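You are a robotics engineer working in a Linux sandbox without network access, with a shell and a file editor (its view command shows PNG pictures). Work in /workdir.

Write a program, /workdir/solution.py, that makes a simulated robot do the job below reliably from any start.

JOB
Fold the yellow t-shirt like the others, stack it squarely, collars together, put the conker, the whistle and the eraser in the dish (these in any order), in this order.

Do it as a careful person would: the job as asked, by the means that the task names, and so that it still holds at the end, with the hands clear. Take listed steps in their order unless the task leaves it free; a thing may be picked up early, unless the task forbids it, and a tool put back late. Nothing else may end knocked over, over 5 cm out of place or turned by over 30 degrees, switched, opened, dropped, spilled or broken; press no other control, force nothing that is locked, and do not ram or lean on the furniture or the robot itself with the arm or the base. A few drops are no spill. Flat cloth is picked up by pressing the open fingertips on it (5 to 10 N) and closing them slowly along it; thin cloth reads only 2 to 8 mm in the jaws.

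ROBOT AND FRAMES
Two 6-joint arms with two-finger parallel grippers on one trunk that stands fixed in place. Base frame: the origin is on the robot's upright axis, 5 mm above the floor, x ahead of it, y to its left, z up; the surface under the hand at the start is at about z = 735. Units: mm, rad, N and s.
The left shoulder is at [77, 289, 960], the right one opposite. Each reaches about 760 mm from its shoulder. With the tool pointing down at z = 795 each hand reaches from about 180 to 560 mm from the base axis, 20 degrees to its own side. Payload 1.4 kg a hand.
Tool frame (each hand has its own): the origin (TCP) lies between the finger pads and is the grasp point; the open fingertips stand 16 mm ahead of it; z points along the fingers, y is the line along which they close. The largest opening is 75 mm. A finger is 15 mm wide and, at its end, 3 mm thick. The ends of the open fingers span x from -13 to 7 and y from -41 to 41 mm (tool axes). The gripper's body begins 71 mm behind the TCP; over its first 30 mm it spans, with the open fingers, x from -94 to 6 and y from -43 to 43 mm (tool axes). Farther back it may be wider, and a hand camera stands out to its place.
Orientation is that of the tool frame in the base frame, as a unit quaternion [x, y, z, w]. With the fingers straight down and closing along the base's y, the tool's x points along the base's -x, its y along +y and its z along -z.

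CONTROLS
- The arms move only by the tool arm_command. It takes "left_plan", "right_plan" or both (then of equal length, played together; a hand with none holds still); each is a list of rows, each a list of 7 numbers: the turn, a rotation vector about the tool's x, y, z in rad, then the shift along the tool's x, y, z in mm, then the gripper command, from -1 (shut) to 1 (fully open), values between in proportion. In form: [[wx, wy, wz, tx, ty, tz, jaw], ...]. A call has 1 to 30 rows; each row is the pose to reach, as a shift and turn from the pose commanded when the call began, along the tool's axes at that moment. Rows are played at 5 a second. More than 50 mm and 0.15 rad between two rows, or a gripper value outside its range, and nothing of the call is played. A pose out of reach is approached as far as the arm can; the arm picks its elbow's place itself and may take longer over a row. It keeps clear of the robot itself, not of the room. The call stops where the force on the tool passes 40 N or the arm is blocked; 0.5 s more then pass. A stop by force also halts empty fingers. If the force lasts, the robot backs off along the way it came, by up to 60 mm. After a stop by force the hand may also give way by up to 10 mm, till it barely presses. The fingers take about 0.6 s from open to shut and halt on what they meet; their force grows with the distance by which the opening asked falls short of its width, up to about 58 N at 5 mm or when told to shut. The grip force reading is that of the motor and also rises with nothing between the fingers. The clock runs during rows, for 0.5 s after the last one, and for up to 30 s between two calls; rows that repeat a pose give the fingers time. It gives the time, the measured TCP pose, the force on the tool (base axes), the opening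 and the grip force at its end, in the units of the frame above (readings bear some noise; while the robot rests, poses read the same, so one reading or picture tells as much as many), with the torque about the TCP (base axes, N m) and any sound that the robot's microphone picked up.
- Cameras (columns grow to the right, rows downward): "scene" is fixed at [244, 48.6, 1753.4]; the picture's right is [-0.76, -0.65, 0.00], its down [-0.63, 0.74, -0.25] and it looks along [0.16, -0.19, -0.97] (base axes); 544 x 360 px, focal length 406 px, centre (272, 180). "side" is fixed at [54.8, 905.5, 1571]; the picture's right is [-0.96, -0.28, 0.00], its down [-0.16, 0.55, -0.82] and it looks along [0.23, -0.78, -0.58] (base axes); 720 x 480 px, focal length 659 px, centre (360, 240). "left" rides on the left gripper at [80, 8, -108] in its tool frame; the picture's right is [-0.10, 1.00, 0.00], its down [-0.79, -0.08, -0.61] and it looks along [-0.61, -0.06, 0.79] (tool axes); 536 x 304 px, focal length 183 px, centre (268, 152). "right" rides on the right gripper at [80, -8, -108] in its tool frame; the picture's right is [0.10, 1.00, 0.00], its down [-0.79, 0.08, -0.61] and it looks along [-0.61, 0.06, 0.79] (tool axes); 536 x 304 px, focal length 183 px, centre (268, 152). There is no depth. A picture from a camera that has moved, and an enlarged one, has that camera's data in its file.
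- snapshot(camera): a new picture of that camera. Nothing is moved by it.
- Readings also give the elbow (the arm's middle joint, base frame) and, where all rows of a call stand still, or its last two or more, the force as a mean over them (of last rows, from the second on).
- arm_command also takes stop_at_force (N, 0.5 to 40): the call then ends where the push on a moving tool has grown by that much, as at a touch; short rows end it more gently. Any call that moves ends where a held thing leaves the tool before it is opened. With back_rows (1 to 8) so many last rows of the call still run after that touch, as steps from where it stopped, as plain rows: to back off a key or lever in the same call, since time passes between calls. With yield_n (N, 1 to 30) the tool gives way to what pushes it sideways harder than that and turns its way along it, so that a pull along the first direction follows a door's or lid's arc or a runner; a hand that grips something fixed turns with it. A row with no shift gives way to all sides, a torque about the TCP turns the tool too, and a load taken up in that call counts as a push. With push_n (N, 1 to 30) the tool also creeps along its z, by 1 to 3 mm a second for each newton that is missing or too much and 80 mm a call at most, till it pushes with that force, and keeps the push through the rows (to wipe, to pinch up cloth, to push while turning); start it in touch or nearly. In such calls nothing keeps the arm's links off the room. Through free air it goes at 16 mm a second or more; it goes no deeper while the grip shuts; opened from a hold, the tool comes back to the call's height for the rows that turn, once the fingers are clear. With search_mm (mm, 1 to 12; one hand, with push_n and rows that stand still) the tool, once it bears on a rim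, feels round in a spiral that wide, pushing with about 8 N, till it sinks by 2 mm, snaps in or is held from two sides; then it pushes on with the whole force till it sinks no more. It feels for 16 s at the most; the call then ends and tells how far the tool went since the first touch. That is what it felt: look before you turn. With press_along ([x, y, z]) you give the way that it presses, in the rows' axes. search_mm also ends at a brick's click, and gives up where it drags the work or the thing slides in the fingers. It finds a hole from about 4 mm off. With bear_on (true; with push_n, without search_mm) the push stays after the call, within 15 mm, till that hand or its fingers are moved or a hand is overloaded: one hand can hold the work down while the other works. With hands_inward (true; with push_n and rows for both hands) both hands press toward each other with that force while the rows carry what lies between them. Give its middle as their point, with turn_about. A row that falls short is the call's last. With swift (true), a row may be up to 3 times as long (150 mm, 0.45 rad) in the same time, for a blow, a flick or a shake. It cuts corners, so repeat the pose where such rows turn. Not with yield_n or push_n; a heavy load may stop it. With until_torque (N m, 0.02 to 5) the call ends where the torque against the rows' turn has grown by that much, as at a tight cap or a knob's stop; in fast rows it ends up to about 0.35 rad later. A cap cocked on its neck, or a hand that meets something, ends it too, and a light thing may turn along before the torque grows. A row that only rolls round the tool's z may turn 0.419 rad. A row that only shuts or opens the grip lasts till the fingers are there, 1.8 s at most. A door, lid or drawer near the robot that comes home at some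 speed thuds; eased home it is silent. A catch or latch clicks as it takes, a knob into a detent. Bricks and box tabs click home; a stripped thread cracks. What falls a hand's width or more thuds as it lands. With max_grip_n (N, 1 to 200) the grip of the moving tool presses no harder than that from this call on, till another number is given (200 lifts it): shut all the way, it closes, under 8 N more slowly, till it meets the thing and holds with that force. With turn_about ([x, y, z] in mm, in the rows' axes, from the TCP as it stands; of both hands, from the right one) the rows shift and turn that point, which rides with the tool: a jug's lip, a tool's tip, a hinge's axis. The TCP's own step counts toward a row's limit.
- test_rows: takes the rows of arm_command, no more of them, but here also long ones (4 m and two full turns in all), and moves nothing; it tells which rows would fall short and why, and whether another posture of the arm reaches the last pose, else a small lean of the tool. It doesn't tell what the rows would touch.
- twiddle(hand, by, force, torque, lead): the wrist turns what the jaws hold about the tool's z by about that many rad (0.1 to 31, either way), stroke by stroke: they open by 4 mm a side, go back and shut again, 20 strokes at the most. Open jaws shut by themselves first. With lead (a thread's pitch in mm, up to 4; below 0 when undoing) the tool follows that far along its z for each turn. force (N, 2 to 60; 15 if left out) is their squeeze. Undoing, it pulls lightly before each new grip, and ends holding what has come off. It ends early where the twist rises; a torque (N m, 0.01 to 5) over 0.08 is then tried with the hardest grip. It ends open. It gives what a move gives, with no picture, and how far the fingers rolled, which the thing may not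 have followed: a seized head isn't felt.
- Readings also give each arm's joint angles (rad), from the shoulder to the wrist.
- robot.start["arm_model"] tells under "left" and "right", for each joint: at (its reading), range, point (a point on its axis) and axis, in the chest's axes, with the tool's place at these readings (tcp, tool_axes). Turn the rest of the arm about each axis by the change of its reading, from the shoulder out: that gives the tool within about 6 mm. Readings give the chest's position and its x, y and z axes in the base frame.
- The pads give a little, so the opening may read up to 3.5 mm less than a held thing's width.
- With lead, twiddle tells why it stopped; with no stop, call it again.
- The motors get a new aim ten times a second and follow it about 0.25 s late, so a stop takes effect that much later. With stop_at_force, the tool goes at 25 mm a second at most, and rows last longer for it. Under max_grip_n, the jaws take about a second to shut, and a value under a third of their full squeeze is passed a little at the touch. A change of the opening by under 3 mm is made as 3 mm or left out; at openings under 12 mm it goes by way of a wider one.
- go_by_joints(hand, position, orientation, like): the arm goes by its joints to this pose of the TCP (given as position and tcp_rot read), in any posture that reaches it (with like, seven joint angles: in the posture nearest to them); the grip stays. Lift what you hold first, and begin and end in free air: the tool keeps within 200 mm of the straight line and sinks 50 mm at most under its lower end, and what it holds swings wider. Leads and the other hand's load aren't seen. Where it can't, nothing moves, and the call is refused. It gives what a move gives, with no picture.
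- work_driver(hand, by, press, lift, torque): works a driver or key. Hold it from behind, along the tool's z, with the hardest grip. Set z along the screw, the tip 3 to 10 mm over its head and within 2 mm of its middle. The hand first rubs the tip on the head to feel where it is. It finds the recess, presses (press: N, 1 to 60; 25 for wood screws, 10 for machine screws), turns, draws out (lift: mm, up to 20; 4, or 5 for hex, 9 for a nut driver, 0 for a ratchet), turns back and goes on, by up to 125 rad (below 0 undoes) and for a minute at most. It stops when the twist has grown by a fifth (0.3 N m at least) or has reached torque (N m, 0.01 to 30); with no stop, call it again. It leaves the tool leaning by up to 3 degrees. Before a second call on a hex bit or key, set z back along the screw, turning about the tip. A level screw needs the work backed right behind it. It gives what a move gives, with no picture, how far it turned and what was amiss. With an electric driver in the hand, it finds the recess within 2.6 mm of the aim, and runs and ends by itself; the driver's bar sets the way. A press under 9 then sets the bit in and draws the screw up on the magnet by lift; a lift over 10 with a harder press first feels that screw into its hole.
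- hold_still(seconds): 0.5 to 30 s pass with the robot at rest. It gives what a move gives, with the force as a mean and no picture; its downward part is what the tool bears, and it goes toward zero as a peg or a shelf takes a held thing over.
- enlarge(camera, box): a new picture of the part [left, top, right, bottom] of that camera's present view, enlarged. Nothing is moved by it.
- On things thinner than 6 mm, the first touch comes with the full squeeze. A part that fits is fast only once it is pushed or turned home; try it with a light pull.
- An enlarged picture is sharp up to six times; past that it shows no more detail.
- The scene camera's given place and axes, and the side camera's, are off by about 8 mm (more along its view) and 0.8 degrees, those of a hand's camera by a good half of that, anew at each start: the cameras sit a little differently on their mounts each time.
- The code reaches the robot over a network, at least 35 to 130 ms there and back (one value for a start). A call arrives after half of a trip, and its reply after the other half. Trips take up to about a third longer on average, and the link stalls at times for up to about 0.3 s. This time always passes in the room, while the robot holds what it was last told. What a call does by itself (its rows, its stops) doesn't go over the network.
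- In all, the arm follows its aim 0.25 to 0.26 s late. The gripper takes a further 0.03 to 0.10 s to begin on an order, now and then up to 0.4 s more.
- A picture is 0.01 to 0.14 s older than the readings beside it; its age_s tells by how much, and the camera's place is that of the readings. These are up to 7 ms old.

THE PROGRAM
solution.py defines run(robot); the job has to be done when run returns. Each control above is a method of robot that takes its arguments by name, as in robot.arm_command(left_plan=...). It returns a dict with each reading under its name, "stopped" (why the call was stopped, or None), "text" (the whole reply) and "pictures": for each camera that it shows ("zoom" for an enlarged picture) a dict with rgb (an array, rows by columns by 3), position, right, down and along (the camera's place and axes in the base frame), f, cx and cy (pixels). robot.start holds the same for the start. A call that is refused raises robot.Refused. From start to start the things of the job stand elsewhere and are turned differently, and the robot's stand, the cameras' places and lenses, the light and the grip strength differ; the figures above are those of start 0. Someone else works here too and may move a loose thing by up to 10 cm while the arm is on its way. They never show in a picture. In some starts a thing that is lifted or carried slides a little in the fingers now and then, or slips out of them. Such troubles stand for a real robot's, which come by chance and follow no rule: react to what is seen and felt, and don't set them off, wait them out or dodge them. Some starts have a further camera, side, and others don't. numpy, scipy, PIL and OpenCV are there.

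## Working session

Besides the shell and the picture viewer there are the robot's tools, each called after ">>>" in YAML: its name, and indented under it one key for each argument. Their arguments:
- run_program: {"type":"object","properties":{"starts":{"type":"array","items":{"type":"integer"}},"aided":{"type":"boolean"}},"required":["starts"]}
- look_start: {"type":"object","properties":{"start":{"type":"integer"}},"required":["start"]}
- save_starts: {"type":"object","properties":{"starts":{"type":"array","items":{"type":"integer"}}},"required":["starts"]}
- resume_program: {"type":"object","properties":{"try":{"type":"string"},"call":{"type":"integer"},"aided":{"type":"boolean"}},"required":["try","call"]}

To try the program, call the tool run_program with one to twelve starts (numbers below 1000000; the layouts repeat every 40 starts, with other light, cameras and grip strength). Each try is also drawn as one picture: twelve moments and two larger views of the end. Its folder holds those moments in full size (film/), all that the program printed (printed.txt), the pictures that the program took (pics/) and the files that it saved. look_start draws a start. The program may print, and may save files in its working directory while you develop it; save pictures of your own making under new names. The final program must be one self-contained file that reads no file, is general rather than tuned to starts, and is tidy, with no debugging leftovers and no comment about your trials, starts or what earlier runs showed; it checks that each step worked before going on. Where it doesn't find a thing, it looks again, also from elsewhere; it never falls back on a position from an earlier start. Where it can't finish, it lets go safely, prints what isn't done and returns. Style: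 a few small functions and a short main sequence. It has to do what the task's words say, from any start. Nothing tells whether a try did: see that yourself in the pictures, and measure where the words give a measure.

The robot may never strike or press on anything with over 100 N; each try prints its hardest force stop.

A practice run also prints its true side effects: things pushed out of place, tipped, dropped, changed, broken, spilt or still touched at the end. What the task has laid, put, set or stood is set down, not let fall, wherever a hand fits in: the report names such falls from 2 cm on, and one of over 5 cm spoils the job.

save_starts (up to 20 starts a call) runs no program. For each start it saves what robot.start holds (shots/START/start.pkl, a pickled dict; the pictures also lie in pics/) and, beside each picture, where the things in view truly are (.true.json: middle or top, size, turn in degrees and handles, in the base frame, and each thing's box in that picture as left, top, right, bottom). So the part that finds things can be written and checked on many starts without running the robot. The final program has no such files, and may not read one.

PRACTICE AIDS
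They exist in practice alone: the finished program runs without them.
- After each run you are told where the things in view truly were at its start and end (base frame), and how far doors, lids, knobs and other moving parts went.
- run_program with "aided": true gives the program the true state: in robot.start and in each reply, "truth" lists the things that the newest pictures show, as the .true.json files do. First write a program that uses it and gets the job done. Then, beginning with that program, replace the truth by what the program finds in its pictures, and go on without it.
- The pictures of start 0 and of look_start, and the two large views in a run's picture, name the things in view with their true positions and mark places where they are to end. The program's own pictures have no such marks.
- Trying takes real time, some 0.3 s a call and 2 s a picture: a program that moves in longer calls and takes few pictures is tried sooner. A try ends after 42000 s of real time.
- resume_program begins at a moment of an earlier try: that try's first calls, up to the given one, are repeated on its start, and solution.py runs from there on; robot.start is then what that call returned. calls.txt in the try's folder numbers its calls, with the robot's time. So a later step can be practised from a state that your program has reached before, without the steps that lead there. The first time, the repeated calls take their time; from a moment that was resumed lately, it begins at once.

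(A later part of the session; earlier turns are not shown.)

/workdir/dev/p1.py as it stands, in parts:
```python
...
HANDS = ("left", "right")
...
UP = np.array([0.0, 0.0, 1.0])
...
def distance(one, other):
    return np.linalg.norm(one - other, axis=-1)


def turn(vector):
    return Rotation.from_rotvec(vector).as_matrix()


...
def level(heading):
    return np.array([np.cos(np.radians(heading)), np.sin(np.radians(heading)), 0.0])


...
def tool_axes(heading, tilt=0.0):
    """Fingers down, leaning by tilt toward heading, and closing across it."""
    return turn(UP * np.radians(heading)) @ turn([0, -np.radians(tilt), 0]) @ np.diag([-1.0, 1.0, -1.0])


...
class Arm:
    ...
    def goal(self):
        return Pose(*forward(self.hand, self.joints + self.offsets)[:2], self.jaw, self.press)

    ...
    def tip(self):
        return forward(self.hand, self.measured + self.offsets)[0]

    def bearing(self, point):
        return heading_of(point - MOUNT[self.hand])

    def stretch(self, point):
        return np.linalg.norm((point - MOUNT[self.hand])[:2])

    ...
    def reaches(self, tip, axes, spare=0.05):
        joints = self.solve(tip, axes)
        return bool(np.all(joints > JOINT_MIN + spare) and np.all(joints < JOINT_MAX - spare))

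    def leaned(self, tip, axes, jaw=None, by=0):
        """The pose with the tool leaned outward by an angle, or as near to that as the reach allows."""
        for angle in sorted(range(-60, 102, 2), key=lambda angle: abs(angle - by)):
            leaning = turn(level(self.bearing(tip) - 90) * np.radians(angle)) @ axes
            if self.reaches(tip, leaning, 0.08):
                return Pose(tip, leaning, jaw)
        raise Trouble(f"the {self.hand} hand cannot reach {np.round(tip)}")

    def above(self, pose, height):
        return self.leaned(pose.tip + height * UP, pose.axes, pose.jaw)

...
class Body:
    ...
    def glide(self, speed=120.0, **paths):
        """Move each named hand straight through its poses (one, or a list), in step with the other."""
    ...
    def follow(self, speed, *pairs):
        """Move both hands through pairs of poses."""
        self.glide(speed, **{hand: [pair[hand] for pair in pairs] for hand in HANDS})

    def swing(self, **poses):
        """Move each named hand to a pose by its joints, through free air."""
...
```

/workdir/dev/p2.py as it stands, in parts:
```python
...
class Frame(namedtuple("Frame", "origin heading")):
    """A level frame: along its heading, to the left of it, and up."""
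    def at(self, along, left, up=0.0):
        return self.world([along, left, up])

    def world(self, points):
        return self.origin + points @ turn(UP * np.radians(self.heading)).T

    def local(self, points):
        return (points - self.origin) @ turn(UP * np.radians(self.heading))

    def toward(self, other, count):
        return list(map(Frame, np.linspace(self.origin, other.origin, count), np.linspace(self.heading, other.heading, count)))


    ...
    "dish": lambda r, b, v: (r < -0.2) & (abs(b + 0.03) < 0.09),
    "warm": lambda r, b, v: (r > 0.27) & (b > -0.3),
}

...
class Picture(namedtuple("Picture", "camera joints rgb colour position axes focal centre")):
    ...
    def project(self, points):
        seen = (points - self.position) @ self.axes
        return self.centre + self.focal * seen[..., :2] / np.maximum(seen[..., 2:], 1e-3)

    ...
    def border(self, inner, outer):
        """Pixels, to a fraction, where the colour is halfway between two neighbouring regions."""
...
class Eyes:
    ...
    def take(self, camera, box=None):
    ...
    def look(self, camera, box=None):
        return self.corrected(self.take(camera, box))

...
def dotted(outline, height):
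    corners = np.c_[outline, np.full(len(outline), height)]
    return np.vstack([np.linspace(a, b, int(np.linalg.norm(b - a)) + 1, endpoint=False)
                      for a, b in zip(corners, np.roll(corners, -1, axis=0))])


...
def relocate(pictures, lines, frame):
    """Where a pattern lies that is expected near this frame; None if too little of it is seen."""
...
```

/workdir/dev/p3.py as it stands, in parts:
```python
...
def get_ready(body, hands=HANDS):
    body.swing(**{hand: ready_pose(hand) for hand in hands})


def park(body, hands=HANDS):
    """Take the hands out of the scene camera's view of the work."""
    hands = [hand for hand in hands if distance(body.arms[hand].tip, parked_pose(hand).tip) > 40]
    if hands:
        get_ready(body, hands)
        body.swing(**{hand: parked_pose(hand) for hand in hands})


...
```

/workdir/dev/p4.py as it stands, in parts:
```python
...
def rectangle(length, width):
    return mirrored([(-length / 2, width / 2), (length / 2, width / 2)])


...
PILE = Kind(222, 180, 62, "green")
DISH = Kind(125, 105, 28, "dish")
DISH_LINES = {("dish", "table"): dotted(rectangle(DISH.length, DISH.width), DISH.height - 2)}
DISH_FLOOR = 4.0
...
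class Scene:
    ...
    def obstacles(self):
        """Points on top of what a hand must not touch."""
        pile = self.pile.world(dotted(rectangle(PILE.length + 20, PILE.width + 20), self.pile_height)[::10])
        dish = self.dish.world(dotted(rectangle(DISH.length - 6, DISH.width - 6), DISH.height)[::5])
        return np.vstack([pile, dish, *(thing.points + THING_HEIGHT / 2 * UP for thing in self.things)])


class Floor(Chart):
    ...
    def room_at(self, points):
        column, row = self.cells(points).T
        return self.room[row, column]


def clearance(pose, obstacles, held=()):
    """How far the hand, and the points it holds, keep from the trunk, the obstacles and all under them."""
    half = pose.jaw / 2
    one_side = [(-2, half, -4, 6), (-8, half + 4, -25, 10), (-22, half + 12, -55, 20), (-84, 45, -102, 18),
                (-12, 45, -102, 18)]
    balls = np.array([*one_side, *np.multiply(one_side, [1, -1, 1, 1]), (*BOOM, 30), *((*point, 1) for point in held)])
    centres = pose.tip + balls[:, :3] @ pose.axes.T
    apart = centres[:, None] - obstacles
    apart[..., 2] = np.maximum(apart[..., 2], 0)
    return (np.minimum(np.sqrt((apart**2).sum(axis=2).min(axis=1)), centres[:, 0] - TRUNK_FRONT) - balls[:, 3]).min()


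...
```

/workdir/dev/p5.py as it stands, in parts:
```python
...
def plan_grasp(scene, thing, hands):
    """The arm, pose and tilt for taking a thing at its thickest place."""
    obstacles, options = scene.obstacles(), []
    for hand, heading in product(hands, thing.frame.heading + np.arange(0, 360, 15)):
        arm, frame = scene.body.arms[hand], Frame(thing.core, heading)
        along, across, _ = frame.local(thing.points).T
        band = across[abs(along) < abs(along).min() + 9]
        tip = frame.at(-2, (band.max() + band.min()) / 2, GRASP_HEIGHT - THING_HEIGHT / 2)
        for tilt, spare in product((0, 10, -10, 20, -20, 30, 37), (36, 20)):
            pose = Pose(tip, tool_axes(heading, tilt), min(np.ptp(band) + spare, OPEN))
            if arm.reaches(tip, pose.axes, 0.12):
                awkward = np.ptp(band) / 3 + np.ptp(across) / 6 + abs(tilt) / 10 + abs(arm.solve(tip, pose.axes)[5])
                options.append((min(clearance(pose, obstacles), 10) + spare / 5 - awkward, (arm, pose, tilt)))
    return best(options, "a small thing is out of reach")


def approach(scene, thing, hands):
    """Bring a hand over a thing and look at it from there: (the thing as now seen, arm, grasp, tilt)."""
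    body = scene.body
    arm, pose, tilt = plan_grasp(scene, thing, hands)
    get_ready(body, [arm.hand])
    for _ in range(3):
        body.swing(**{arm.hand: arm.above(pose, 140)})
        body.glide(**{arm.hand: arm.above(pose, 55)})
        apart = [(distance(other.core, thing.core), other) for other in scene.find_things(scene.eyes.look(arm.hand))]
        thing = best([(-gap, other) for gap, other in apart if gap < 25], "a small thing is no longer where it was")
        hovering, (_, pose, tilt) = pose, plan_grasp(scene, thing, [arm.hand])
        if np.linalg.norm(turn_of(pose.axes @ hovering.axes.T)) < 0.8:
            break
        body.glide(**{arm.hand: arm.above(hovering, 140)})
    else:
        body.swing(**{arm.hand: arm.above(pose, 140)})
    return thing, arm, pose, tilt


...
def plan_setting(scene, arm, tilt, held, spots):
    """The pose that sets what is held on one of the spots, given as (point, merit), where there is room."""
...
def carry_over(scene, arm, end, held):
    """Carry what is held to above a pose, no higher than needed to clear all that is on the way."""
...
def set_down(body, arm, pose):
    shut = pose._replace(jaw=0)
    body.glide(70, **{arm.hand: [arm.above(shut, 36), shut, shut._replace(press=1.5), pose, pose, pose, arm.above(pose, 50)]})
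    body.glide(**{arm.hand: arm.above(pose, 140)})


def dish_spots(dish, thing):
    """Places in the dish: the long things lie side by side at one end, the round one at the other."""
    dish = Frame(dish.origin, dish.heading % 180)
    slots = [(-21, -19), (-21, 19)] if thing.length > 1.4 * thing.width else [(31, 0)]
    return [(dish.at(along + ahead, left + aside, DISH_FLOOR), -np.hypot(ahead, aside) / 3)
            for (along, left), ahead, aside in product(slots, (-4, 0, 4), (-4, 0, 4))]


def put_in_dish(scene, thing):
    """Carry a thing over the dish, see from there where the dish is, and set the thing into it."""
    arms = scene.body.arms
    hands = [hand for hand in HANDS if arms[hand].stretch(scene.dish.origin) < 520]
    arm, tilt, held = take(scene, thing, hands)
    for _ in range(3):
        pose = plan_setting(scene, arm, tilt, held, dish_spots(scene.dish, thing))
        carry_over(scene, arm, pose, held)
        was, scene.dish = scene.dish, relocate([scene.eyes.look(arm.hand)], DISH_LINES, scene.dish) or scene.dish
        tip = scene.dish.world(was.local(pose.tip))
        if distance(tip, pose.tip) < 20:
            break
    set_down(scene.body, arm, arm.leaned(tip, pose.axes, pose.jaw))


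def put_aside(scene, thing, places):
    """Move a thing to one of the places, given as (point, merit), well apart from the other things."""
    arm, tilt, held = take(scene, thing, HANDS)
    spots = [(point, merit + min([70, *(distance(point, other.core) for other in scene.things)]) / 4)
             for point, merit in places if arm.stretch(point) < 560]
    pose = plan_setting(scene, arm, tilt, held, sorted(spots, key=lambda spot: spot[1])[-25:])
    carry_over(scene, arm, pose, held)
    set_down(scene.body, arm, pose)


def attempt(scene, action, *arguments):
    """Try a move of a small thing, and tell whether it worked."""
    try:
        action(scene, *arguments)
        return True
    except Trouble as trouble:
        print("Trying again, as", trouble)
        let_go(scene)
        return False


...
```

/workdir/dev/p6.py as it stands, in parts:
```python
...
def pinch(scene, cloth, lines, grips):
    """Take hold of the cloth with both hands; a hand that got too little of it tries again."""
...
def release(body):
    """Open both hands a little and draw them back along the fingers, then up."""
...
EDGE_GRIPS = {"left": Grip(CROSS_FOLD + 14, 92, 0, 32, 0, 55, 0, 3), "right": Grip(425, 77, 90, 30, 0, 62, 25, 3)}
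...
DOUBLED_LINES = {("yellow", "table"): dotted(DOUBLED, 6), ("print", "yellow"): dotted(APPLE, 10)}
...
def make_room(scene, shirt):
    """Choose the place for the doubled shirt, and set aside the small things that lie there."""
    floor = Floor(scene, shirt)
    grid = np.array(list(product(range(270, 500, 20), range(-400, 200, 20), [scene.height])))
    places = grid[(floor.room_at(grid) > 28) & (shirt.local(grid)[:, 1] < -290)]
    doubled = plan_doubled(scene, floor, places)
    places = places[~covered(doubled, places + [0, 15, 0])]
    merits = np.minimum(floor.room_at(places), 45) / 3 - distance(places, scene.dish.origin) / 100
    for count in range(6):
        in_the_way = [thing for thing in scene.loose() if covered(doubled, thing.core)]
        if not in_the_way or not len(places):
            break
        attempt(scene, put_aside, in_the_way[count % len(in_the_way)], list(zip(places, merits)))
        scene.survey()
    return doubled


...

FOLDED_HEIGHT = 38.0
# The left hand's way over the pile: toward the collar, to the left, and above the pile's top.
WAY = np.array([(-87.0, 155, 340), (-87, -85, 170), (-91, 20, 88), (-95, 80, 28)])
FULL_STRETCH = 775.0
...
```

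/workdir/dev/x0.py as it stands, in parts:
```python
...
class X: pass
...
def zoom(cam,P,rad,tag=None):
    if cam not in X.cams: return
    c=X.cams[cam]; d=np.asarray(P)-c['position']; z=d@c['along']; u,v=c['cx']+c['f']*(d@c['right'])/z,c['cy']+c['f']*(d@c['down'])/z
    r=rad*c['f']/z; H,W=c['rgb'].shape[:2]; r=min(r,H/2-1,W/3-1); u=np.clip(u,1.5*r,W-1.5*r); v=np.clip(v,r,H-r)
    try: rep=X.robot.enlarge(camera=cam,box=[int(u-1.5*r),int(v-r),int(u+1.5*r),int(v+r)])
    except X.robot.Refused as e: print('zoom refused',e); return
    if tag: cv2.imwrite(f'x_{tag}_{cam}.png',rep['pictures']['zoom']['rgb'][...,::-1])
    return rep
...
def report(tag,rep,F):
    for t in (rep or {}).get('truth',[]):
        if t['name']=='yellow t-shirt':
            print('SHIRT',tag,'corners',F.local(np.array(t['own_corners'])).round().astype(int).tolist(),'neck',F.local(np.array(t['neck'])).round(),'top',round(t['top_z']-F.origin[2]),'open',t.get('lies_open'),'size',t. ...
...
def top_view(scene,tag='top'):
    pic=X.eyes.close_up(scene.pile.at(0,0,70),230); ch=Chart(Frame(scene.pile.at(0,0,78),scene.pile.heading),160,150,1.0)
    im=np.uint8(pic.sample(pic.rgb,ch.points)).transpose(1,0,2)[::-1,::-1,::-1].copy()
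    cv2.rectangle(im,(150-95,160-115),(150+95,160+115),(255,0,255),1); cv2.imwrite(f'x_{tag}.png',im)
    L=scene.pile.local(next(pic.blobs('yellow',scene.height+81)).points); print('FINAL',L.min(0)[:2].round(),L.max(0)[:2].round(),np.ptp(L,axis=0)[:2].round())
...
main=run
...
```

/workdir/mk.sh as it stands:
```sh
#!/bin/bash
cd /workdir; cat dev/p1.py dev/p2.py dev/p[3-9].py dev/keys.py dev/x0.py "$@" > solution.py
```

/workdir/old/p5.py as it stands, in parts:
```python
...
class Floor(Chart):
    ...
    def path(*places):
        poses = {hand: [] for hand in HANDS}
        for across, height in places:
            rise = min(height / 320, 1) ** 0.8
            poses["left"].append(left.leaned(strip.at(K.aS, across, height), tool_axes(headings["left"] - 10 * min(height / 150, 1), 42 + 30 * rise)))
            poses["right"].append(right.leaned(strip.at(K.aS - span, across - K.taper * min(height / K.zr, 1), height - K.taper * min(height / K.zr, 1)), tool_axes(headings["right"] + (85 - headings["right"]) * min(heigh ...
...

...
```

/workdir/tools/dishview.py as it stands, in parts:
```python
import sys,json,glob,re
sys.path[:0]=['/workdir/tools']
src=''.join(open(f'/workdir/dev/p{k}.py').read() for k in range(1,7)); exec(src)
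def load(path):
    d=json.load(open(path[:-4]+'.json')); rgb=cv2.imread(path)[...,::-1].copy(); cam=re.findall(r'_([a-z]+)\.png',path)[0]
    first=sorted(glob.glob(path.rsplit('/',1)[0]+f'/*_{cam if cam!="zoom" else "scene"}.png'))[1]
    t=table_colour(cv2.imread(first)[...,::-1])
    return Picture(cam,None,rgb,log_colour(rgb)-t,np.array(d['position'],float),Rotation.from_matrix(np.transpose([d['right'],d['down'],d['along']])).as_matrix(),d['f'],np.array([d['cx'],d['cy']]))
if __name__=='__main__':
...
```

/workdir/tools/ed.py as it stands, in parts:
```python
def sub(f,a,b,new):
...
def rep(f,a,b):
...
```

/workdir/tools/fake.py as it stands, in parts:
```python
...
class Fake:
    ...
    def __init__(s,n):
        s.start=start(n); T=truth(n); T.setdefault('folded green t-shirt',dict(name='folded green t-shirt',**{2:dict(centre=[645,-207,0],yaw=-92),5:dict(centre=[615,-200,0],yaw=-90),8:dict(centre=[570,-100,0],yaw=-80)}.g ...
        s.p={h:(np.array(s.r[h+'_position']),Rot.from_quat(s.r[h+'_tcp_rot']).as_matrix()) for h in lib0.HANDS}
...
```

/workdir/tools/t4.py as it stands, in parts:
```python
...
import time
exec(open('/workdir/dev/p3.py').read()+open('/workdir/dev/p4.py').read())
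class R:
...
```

View /workdir/view/a.png

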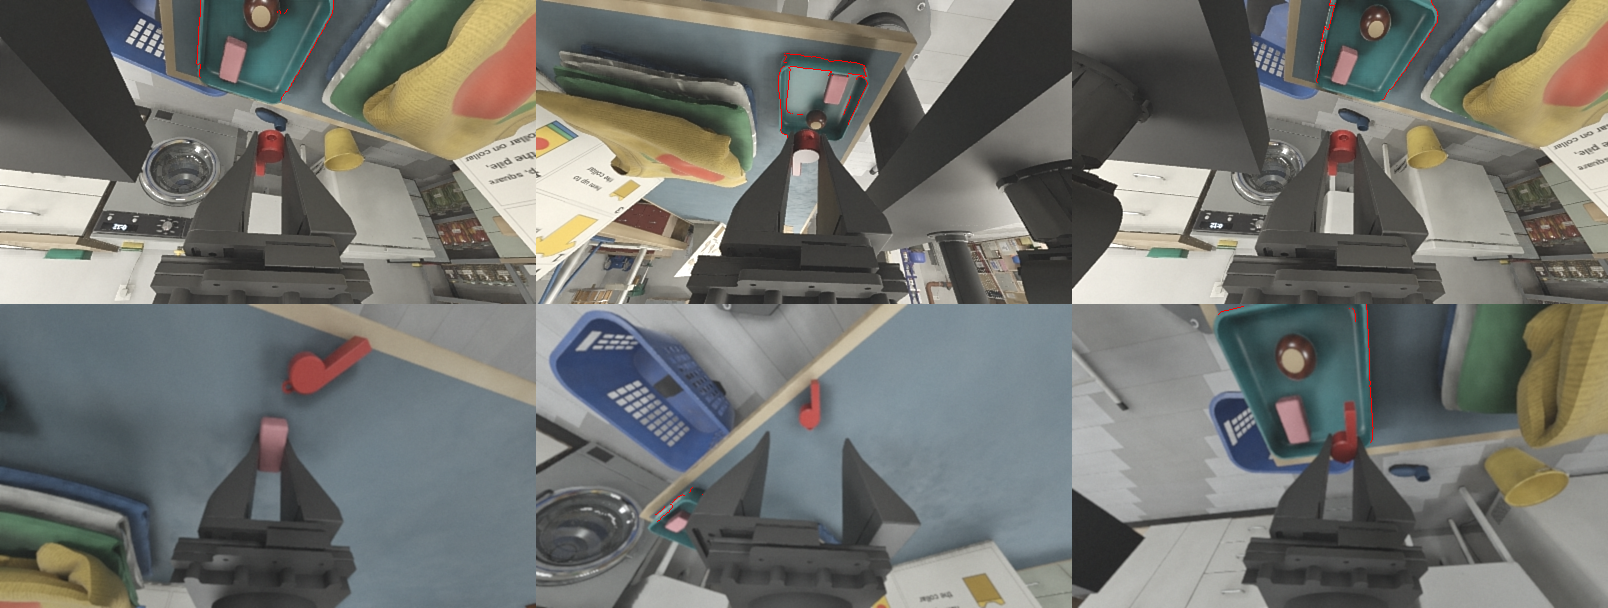

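```bash
cd /workdir && cat tools/ed.py && cat > /tmp/e.py <<'E'
import sys; sys.path.insert(0,'/workdir/tools')
from ed import *
rep('dev/p2.py','''    "warm": lambda r, b, v: (r > 0.27) & (b > -0.3),
''','''    "not dish": lambda r, b, v: (r > -0.15) | (abs(b + 0.03) > 0.12),
    "warm": lambda r, b, v: (r > 0.27) & (b > -0.3),
''')
rep('dev/p4.py','''{("dish", "table"):''','''{("dish", "not dish"):''')
rep('dev/p4.py','''        pile = self.pile.world(dotted(rectangle(PILE.length + 20, PILE.width + 20), self.pile_height)[::10])
''','''        top = np.array(list(product(np.linspace(-0.5, 0.5, 13), np.linspace(-0.5, 0.5, 11), [1])))
        pile = self.pile.world(top * [PILE.length + 20, PILE.width + 30, self.pile_height])
''')
rep('dev/p4.py','''    one_side = [(-2, half, -4, 6), (-8, half + 4, -25, 10), (-22, half + 12, -55, 20), (-84, 45, -102, 18),
                (-12, 45, -102, 18)]
''','''    one_side = [(-2, half, -4, 6), (-8, half + 4, -25, 10), (-22, half + 12, -55, 20),
                (-84, 15, -102, 18), (-84, 45, -102, 18), (-48, 45, -102, 18), (-12, 45, -102, 18)]
''')
sub('dev/p5.py','''    for _ in range(3):
        pose = plan_setting(scene, arm, tilt, held, dish_spots''','''def put_aside''','''    pose = plan_setting(scene, arm, tilt, held, dish_spots(scene.dish, thing))
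    for _ in range(3):
        carry_over(scene, arm, pose, held)
        was, scene.dish = scene.dish, relocate([scene.eyes.look(arm.hand)], DISH_LINES, scene.dish) or scene.dish
        pose = arm.leaned(scene.dish.world(was.local(pose.tip)), pose.axes, pose.jaw)
        if distance(was.origin, scene.dish.origin) < 20:
            break
    set_down(scene.body, arm, pose)


''')
sub('dev/p5.py','def put_aside','def attempt','''def put_aside(scene, thing, places):
    """Move a thing to one of the places, given as (point, merit)."""
    arm, tilt, held = take(scene, thing, HANDS)
    pose = plan_setting(scene, arm, tilt, held, [place for place in places if arm.stretch(place[0]) < 560])
    carry_over(scene, arm, pose, held)
    set_down(scene.body, arm, pose)


''')
rep('dev/p5.py','''    obstacles, options = scene.obstacles(), []
    for (point, merit), angle, more in product(spots, range(0, 360, 15), (0, 12, -12, 24)):
''','''    obstacles, options = scene.obstacles(), []
    spots = sorted(((point, merit + min([65, *(distance(point, other.core) for other in scene.things)]) / 2)
                    for point, merit in spots), key=lambda spot: spot[1])
    for (point, merit), angle, more in product(spots[-20:], range(0, 360, 15), (0, 12, -12, 24)):
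''')
rep('dev/p6.py','''    merits = np.minimum(floor.room_at(places), 45) / 3 - distance(places, scene.dish.origin) / 100
''','''    merits = (np.minimum(floor.room_at(places), 45) / 3 + np.minimum(distance(places, scene.pile.origin), 220) / 8
              - distance(places, scene.dish.origin) / 100)
''')
E
python3 /tmp/e.py; sed -n '/^def put_in_dish/,/^def attempt/p' dev/p5.py; cat > tools/dishfit.py <<'E'
import sys,pickle; sys.path.insert(0,'/workdir/tools')
from dishview import *
ims=[]
for d in sorted(glob.glob('/workdir/runs/016_start*'),key=lambda d:int(d.split('start')[1])):
    T={t['name']:t for t in pickle.load(open(d+'/first.pkl','rb'))}; c=np.array(T['dish']['centre']); F=Frame(np.r_[c[:2],T['dish']['foot_top_z'][0]],T['dish']['yaw'])
    for p in sorted(glob.glob(d+'/pics/*_right.png')+glob.glob(d+'/pics/*_left.png')):
        if int(p.split('/')[-1][:3])<100: continue
        j=json.load(open(p[:-4]+'.json')); A=np.transpose([j['right'],j['down'],j['along']]); tip=np.array(j['position'])+A@[0,-15,144]
        if distance(tip[:2],c[:2])>55: continue
        P=load(p); R=relocate([P],DISH_LINES,F); O=relocate([P],{('dish','table'):list(DISH_LINES.values())[0]},F); im=P.rgb[...,::-1].copy()
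        for u,v in P.border('dish','not dish'): im[int(v),int(u)]=(0,0,255)
        for f,col in((O,(255,255,255)),(R,(0,255,255))):
            if f: cv2.polylines(im,[np.int32(P.project(f.world(list(DISH_LINES.values())[0])))],True,col,1)
        im=im[:200,140:400].copy(); cv2.putText(im,d.split('start')[1],(3,14),0,.5,(255,0,255),2); ims.append(im)
while len(ims)%7: ims.append(ims[0]*0)
cv2.imwrite('/workdir/view/a.png',np.vstack([np.hstack(ims[k:k+7]) for k in range(0,len(ims),7)]))
E
python3 tools/dishfit.py
```

```text
def sub(f,a,b,new):
    f='/workdir/dev/'+f+'.py'; s=open(f).read(); i=s.index(a); j=s.index(b,i) if b else len(s); open(f,'w').write(s[:i]+new+s[j:])
def rep(f,a,b):
    f='/workdir/dev/'+f+'.py'; s=open(f).read(); assert a in s,a; open(f,'w').write(s.replace(a,b))
def put_in_dish(scene, thing):
    """Carry a thing over the dish, see from there where the dish is, and set the thing into it."""
    arms = scene.body.arms
    hands = [hand for hand in HANDS if arms[hand].stretch(scene.dish.origin) < 520]
    arm, tilt, held = take(scene, thing, hands)
    for _ in range(3):
        pose = plan_setting(scene, arm, tilt, held, dish_spots(scene.dish, thing))
        carry_over(scene, arm, pose, held)
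        was, scene.dish = scene.dish, relocate([scene.eyes.look(arm.hand)], DISH_LINES, scene.dish) or scene.dish
        tip = scene.dish.world(was.local(pose.tip))
        if distance(tip, pose.tip) < 20:
            break
    set_down(scene.body, arm, arm.leaned(tip, pose.axes, pose.jaw))


def put_aside(scene, thing, places):
    """Move a thing to one of the places, given as (point, merit), well apart from the other things."""
    arm, tilt, held = take(scene, thing, HANDS)
    spots = [(point, merit + min([70, *(distance(point, other.core) for other in scene.things)]) / 4)
             for point, merit in places if arm.stretch(point) < 560]
    pose = plan_setting(scene, arm, tilt, held, sorted(spots, key=lambda spot: spot[1])[-25:])
    carry_over(scene, arm, pose, held)
    set_down(scene.body, arm, pose)


def attempt(scene, action, *arguments):Traceback (most recent call last):
  File "/tmp/e.py", line 3, in <module>
    rep('dev/p2.py','''    "warm": lambda r, b, v: (r > 0.27) & (b > -0.3),
    ~~~^^^^^^^^^^^^^^^^^^^^^^^^^^^^^^^^^^^^^^^^^^^^^^^^^^^^^^^^^^^^^^^^^^^^
    ''','''    "not dish": lambda r, b, v: (r > -0.15) | (abs(b + 0.03) > 0.12),
    ^^^^^^^^^^^^^^^^^^^^^^^^^^^^^^^^^^^^^^^^^^^^^^^^^^^^^^^^^^^^^^^^^^^^^^^^^^^^
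        "warm": lambda r, b, v: (r > 0.27) & (b > -0.3),
        ^^^^^^^^^^^^^^^^^^^^^^^^^^^^^^^^^^^^^^^^^^^^^^^^
    ''')
    ^^^^
  File "/workdir/tools/ed.py", line 4, in rep
    f='/workdir/dev/'+f+'.py'; s=open(f).read(); assert a in s,a; open(f,'w').write(s.replace(a,b))
                                 ~~~~^^^
FileNotFoundError: [Errno 2] No such file or directory: '/workdir/dev/dev/p2.py.py'
Traceback (most recent call last):
  File "/workdir/tools/dishfit.py", line 5, in <module>
    T={t['name']:t for t in pickle.load(open(d+'/first.pkl','rb'))}; c=np.array(T['dish']['centre']); F=Frame(np.r_[c[:2],T['dish']['foot_top_z'][0]],T['dish']['yaw'])
                                                                                ~^^^^^^^^
KeyError: 'dish'
```

View /workdir/view/a.png

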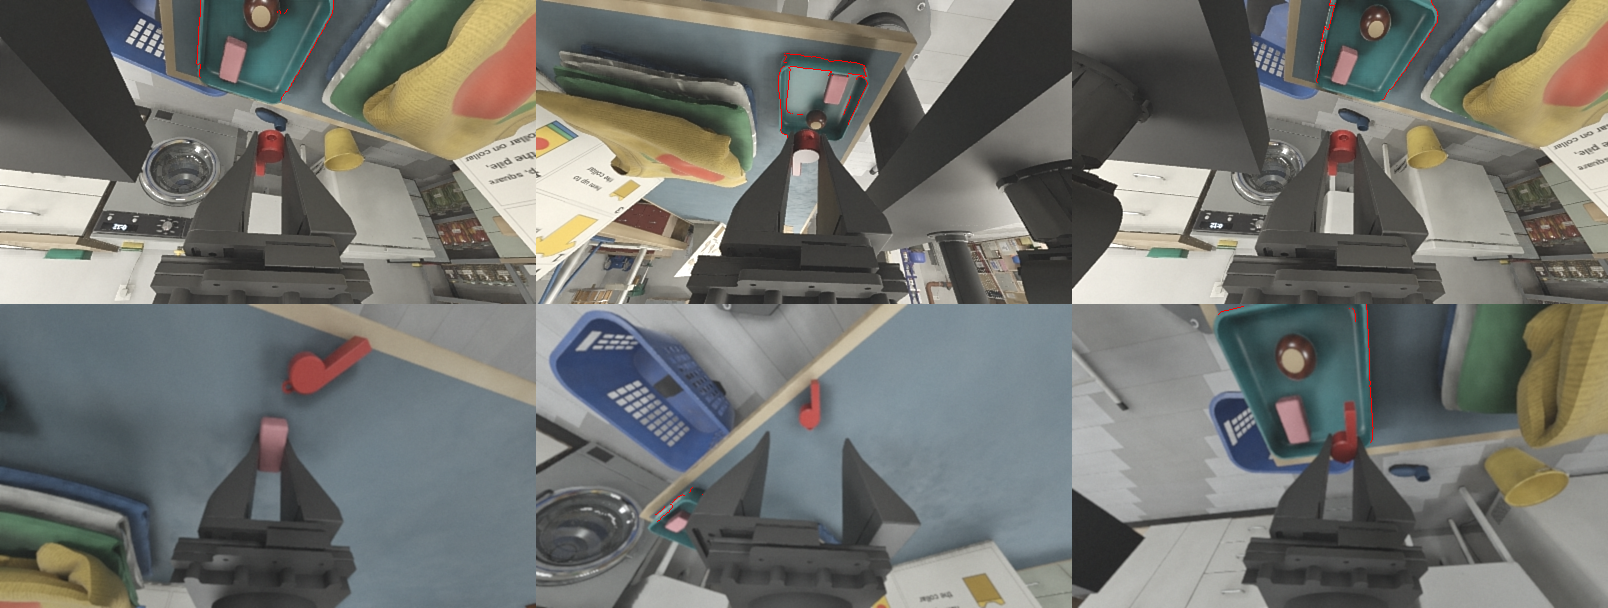

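```bash
cd /workdir && sed -i -E "s#'dev/(p[0-9]).py'#'\1'#" /tmp/e.py && python3 /tmp/e.py && sed -i "s/c=np.array(T\['dish'\]\['centre'\]); F=.*/D=T['finds dish']; c=np.array(D.get('centre') or D.get('top')); F=Frame(c-[0,0,3],D['yaw']+(90 if 0 else 0))/" tools/dishfit.py && python3 -c "
import pickle
print([t for t in pickle.load(open('runs/016_start0/first.pkl','rb')) if 'dish' in t['name']])" && python3 tools/dishfit.py && echo done
```

```text
[{'name': 'finds dish', 'top': [281.0, -281.0, 739.0], 'size': [119.0, 99.0], 'yaw': -96.0}]
done
```

View /workdir/view/a.png

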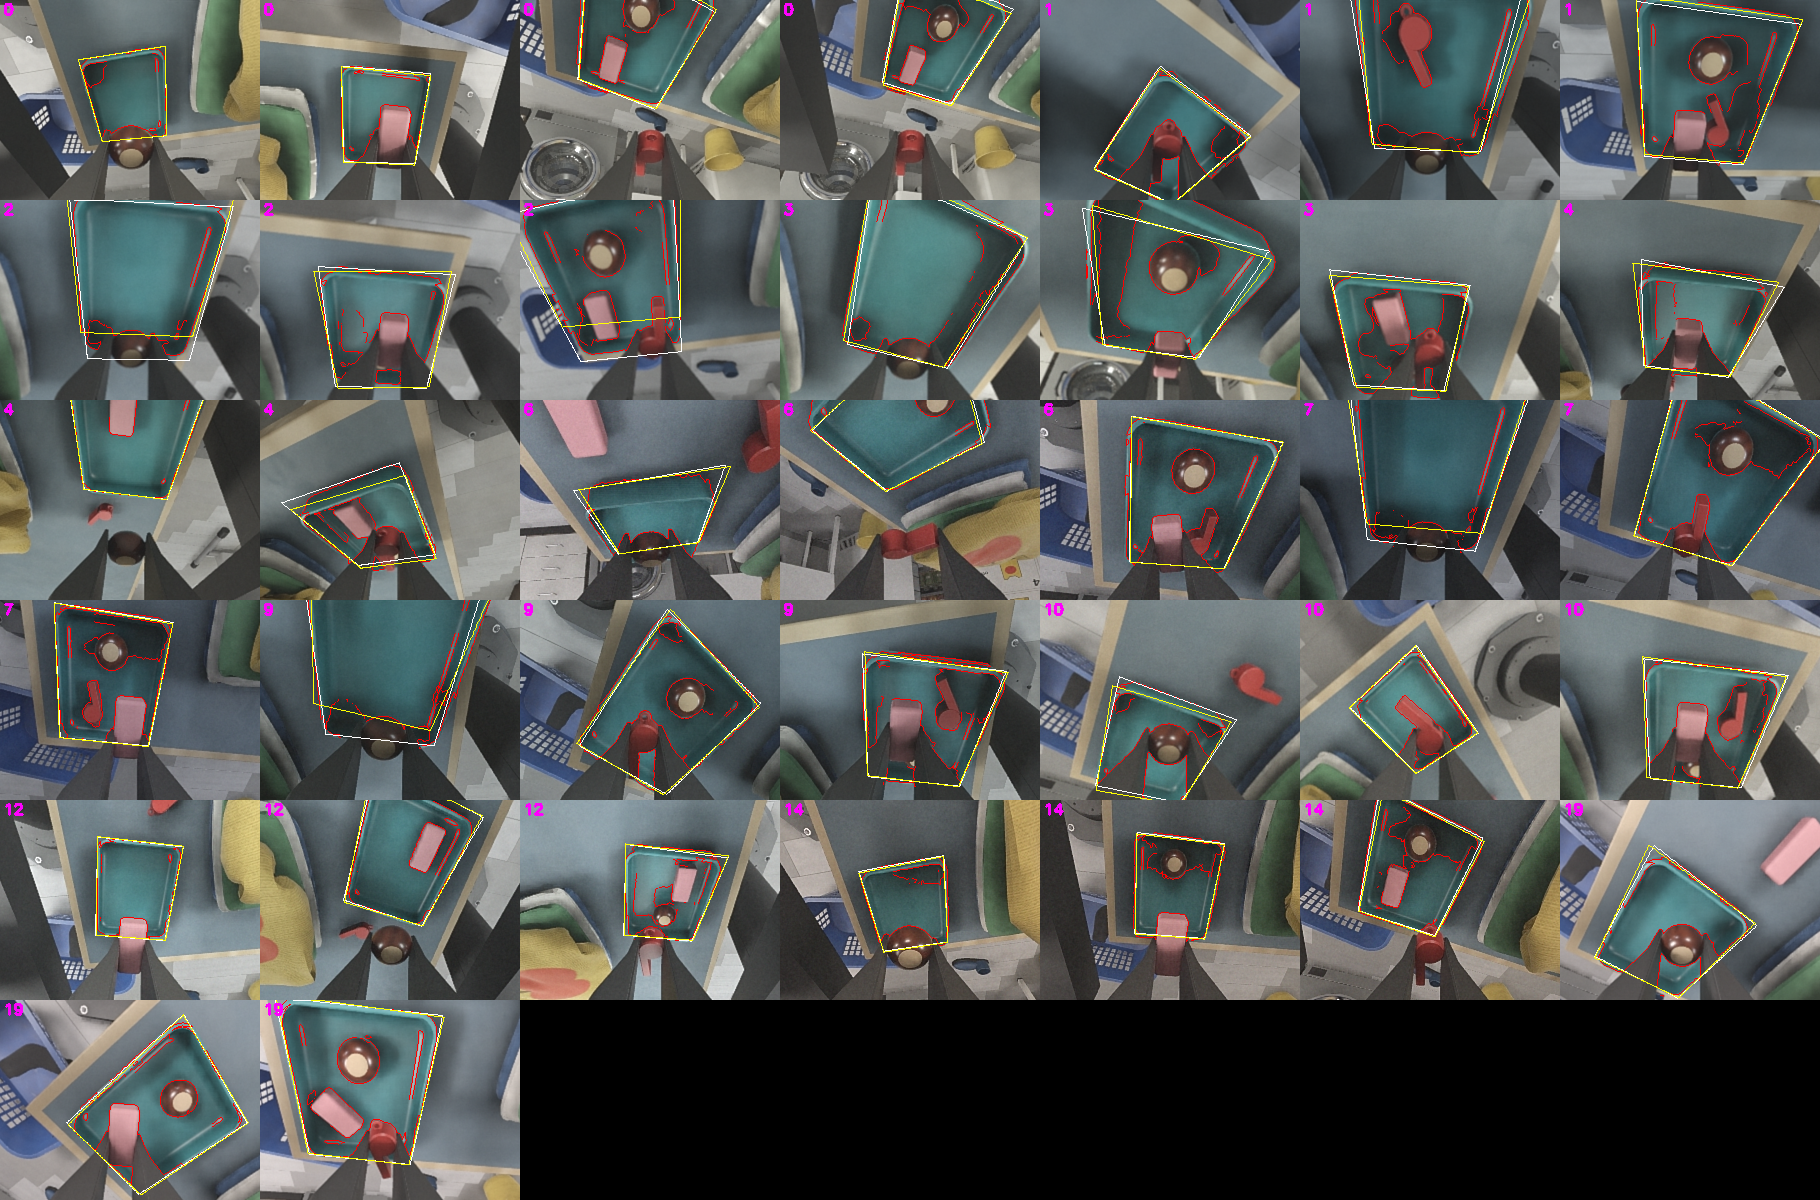

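```bash
cd /workdir && cat > /tmp/e.py <<'E'
import sys; sys.path.insert(0,'/workdir/tools')
from ed import *
rep('p2','''    "not dish": lambda r, b, v: (r > -0.15) | (abs(b + 0.03) > 0.12),
''','')
rep('p4','''{("dish", "not dish"):''','''{("dish", "table"):''')
rep('p5','''        pose = arm.leaned(scene.dish.world(was.local(pose.tip)), pose.axes, pose.jaw)
        if distance(was.origin, scene.dish.origin) < 20:
            break
''','''        shift = scene.dish.world(was.local(pose.tip)) - pose.tip
        moved = np.linalg.norm(shift) > 35  # less is taken for the cameras' error, and split between them
        pose = arm.leaned(pose.tip + (shift if moved else shift / 2), pose.axes, pose.jaw)
        if not moved:
            break
''')
rep('p6','FOLDED_HEIGHT = 38.0','FOLDED_HEIGHT = 44.0')
E
python3 /tmp/e.py; cat > dev/e11.py <<'E'

class V: tight=4; dz=6; off=-17; bias=3; pat=1; dish=0
VARIANTS={0:dict(tight=14,dish=1),3:dict(tight=14),4:dict(tight=14,dish=1),6:dict(tight=14,dish=1),12:dict(tight=14),14:dict(tight=22),7:dict(tight=14),1:dict(tight=22),
          52:dict(tight=22,off=-25),54:dict(tight=14,dz=-10,off=-25),46:dict(tight=14,dz=20),49:dict(tight=22,dz=-10,off=-25)}
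def edge_pair(body, frame, span, height, roll):
    left, tip, tilt = body.left, frame.at(0, 0, height), EDGE_GRIPS["left"].tilt
    rolled = [turn(level(frame.heading) * np.radians(-angle)) @ tool_axes(frame.heading, tilt) for angle in np.arange(roll, 92, 2)]
    stretched = turn(UP * np.radians(left.bearing(tip) - frame.heading + 90 - tilt)) @ rolled[-1]
    axes = next((axes for axes in rolled if left.reaches(tip, axes, 0.08)), stretched if roll > 50 else rolled[0])
    aloft = np.clip((height - 120) / 110, 0, 1)
    return {"left": left.leaned(tip, axes), "right": body.right.leaned(frame.at(span, V.off, height + V.dz * aloft), tool_axes(frame.heading + 80, 14 + 12 * aloft))}
def state(body,frame,tag,pic=True):
    if X.fake: return
    F=Frame(body.left.tip,frame.heading); rep=zoom('side' if 'side' in X.cams else 'scene',(body.left.tip+body.right.tip)/2-[0,0,130],240,tag if pic else None)
    t=[t for t in (rep or {}).get('truth',[]) if t['name']=='yellow t-shirt']; I=lambda p:str(np.round(p).astype(int).tolist()).replace(' ','')
    print('ST',tag,I(F.local(body.right.tip)),t and I(F.local(np.array(t[0]['own_corners']))[[1,2]]))
def fold_onto_pile(scene, doubled):
    body, left, right, pile = scene.body, scene.body.left, scene.body.right, scene.pile
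    pinch(scene, doubled, DOUBLED_LINES, EDGE_GRIPS)
    base, way = distance(left.goal.tip, right.goal.tip), WAY + PILE.height * UP + [V.bias,0,0]
    print('SPAN',round(base),Frame(left.tip,doubled.heading).local(right.tip).round()); span=base+4
    while left.stretch(pile.world(way[1])) > FULL_STRETCH and way[1, 1] < -40:
        way[1] += [0, 2, 0.7]
    start = Frame(np.r_[left.goal.tip[:2], scene.height], doubled.heading)
    over = [Frame(pile.at(along, across), pile.heading) for along, across, _ in way]
    flight = [edge_pair(body, frame, span, way[0, 2] + 10, 15 * k) for k, frame in enumerate(start.toward(over[0], 5))]
    body.follow(150, edge_pair(body, start, span, 110, 0), *flight[:-1], edge_pair(body,over[0],span,way[0,2],60)); state(body,pile,'a')
    span=base+V.tight; over=[Frame(f.at(-(V.tight-4)/2,0),f.heading) for f in over]
    laying = [edge_pair(body, frame, span, height, 60) for frame, height in zip(over, way[:, 2])]
    body.follow(40, laying[0], laying[0], laying[0]); state(body,pile,'b')
    body.follow(100, laying[1]); state(body,pile,'c')
    body.follow(100, *laying[2:]); print('HOLD',left.gap,right.gap,Frame(left.tip,pile.heading).local(right.tip).round())
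    parted = right.goal._replace(jaw=14)
    body.glide(60, right=[parted, parted, right.leaned(parted.tip + (44-V.tight) * level(pile.heading), parted.axes)])
    release(body)
    scene.pile_height += FOLDED_HEIGHT
def pat(scene):
    body,arm=scene.body,scene.body.right; get_ready(body,['right']); path=[]
    for along in(-75,-25,30):
        tip=scene.pile.at(along,-28,PILE.height+22); pose=arm.leaned(tip,tool_axes(scene.pile.heading,30),60)
        path+=[arm.above(pose,45),pose,pose._replace(press=3),pose,arm.above(pose,45)]
    body.swing(right=arm.above(path[0],60)); body.glide(100,right=path+[arm.above(path[-1],60)]); park(body)
def experiment(robot):
    for k,v in VARIANTS.get(X.id,{}).items(): setattr(V,k,v)
    print(VARIANTS.get(X.id)); X.pics=False
    def sq(scene):
        pat(scene)
        if not X.fake: zoom('side',scene.pile.at(0,0,60),160,'pat'); report('pat',zoom('scene',scene.pile.at(0,0,60),170,'pat'),scene.pile); top_view(scene,'top2')
        return True
    globals()['lies_square']=sq
    if not V.dish and not X.fake: globals()['fill_dish']=lambda s:None
    main(robot)
E
./mk.sh dev/e11.py; cat tools/dry.sh; tools/dry.sh 2>&1 | cut -c1-200 | tail -30
```

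```text
#!/bin/bash
cd /workdir; (python3 tools/fake.py 0 1 2 3 4 5 6 7 8 9 > /tmp/f1.txt 2>&1 & python3 tools/fake.py 10 11 12 13 14 15 16 17 18 19 > /tmp/f2.txt 2>&1; wait); cat /tmp/f1.txt /tmp/f2.txt | python3 -c "
import sys,re,collections
R=collections.defaultdict(dict)
for l in sys.stdin:
    l=l.strip()
    if l.startswith('START'): s=int(l.split()[1]); continue
    m=re.match(r'!!(ARMS|BEAM|TABLE) ([a-z_ <>]*) (-?\d+) ([a-zA-Z12]+(?: [a-zA-Z][a-zA-Z12]*)?)',l)
    if m: k=m[1]+' '+m[2]+': '+m[4]; R[k][s]=min(R[k].get(s,99),int(m[3]))
    elif re.search(r'!!|Trouble:|Error|Trying|${1:-XXX}',l): R[l[:90]][s]=R[l[:90]].get(s,0)+1
for k,v in R.items(): print(k,v)
"
```

```bash
cd /workdir && head -30 /tmp/f1.txt | cut -c1-150; grep -c "Not done" /tmp/f1.txt /tmp/f2.txt
```

```text
START 0
{'tight': 14, 'dish': 1}
PLAN [530.  70.] -80 rS 598 block 0 places 71
SPAN 157 [153. -12.   1.]
HOLD 5 5 [177. -19.   5.]
  time 244
START 1
{'tight': 22}
PLAN [530.  60.] -90 rS 592 block 0 places 74
SPAN 157 [152. -13.   2.]
HOLD 5 5 [184. -18.   6.]
  time 251
START 2
None
PLAN [510.  80.] -90 rS 589 block 0 places 89
SPAN 157 [152. -13.   1.]
HOLD 5 5 [181. -17.  -5.]
  time 252
START 3
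{'tight': 14}
PLAN [510.  80.] -90 rS 589 block 0 places 104
SPAN 157 [152. -13.   1.]
HOLD 5 5 [174. -19.   2.]
  time 234
START 4
{'tight': 14, 'dish': 1}
PLAN [510.  80.] -90 rS 589 block 1 places 114
SPAN 157 [152. -13.   1.]
HOLD 5 5 [176. -17.   4.]
  time 287
/tmp/f1.txt:0
/tmp/f2.txt:0
```

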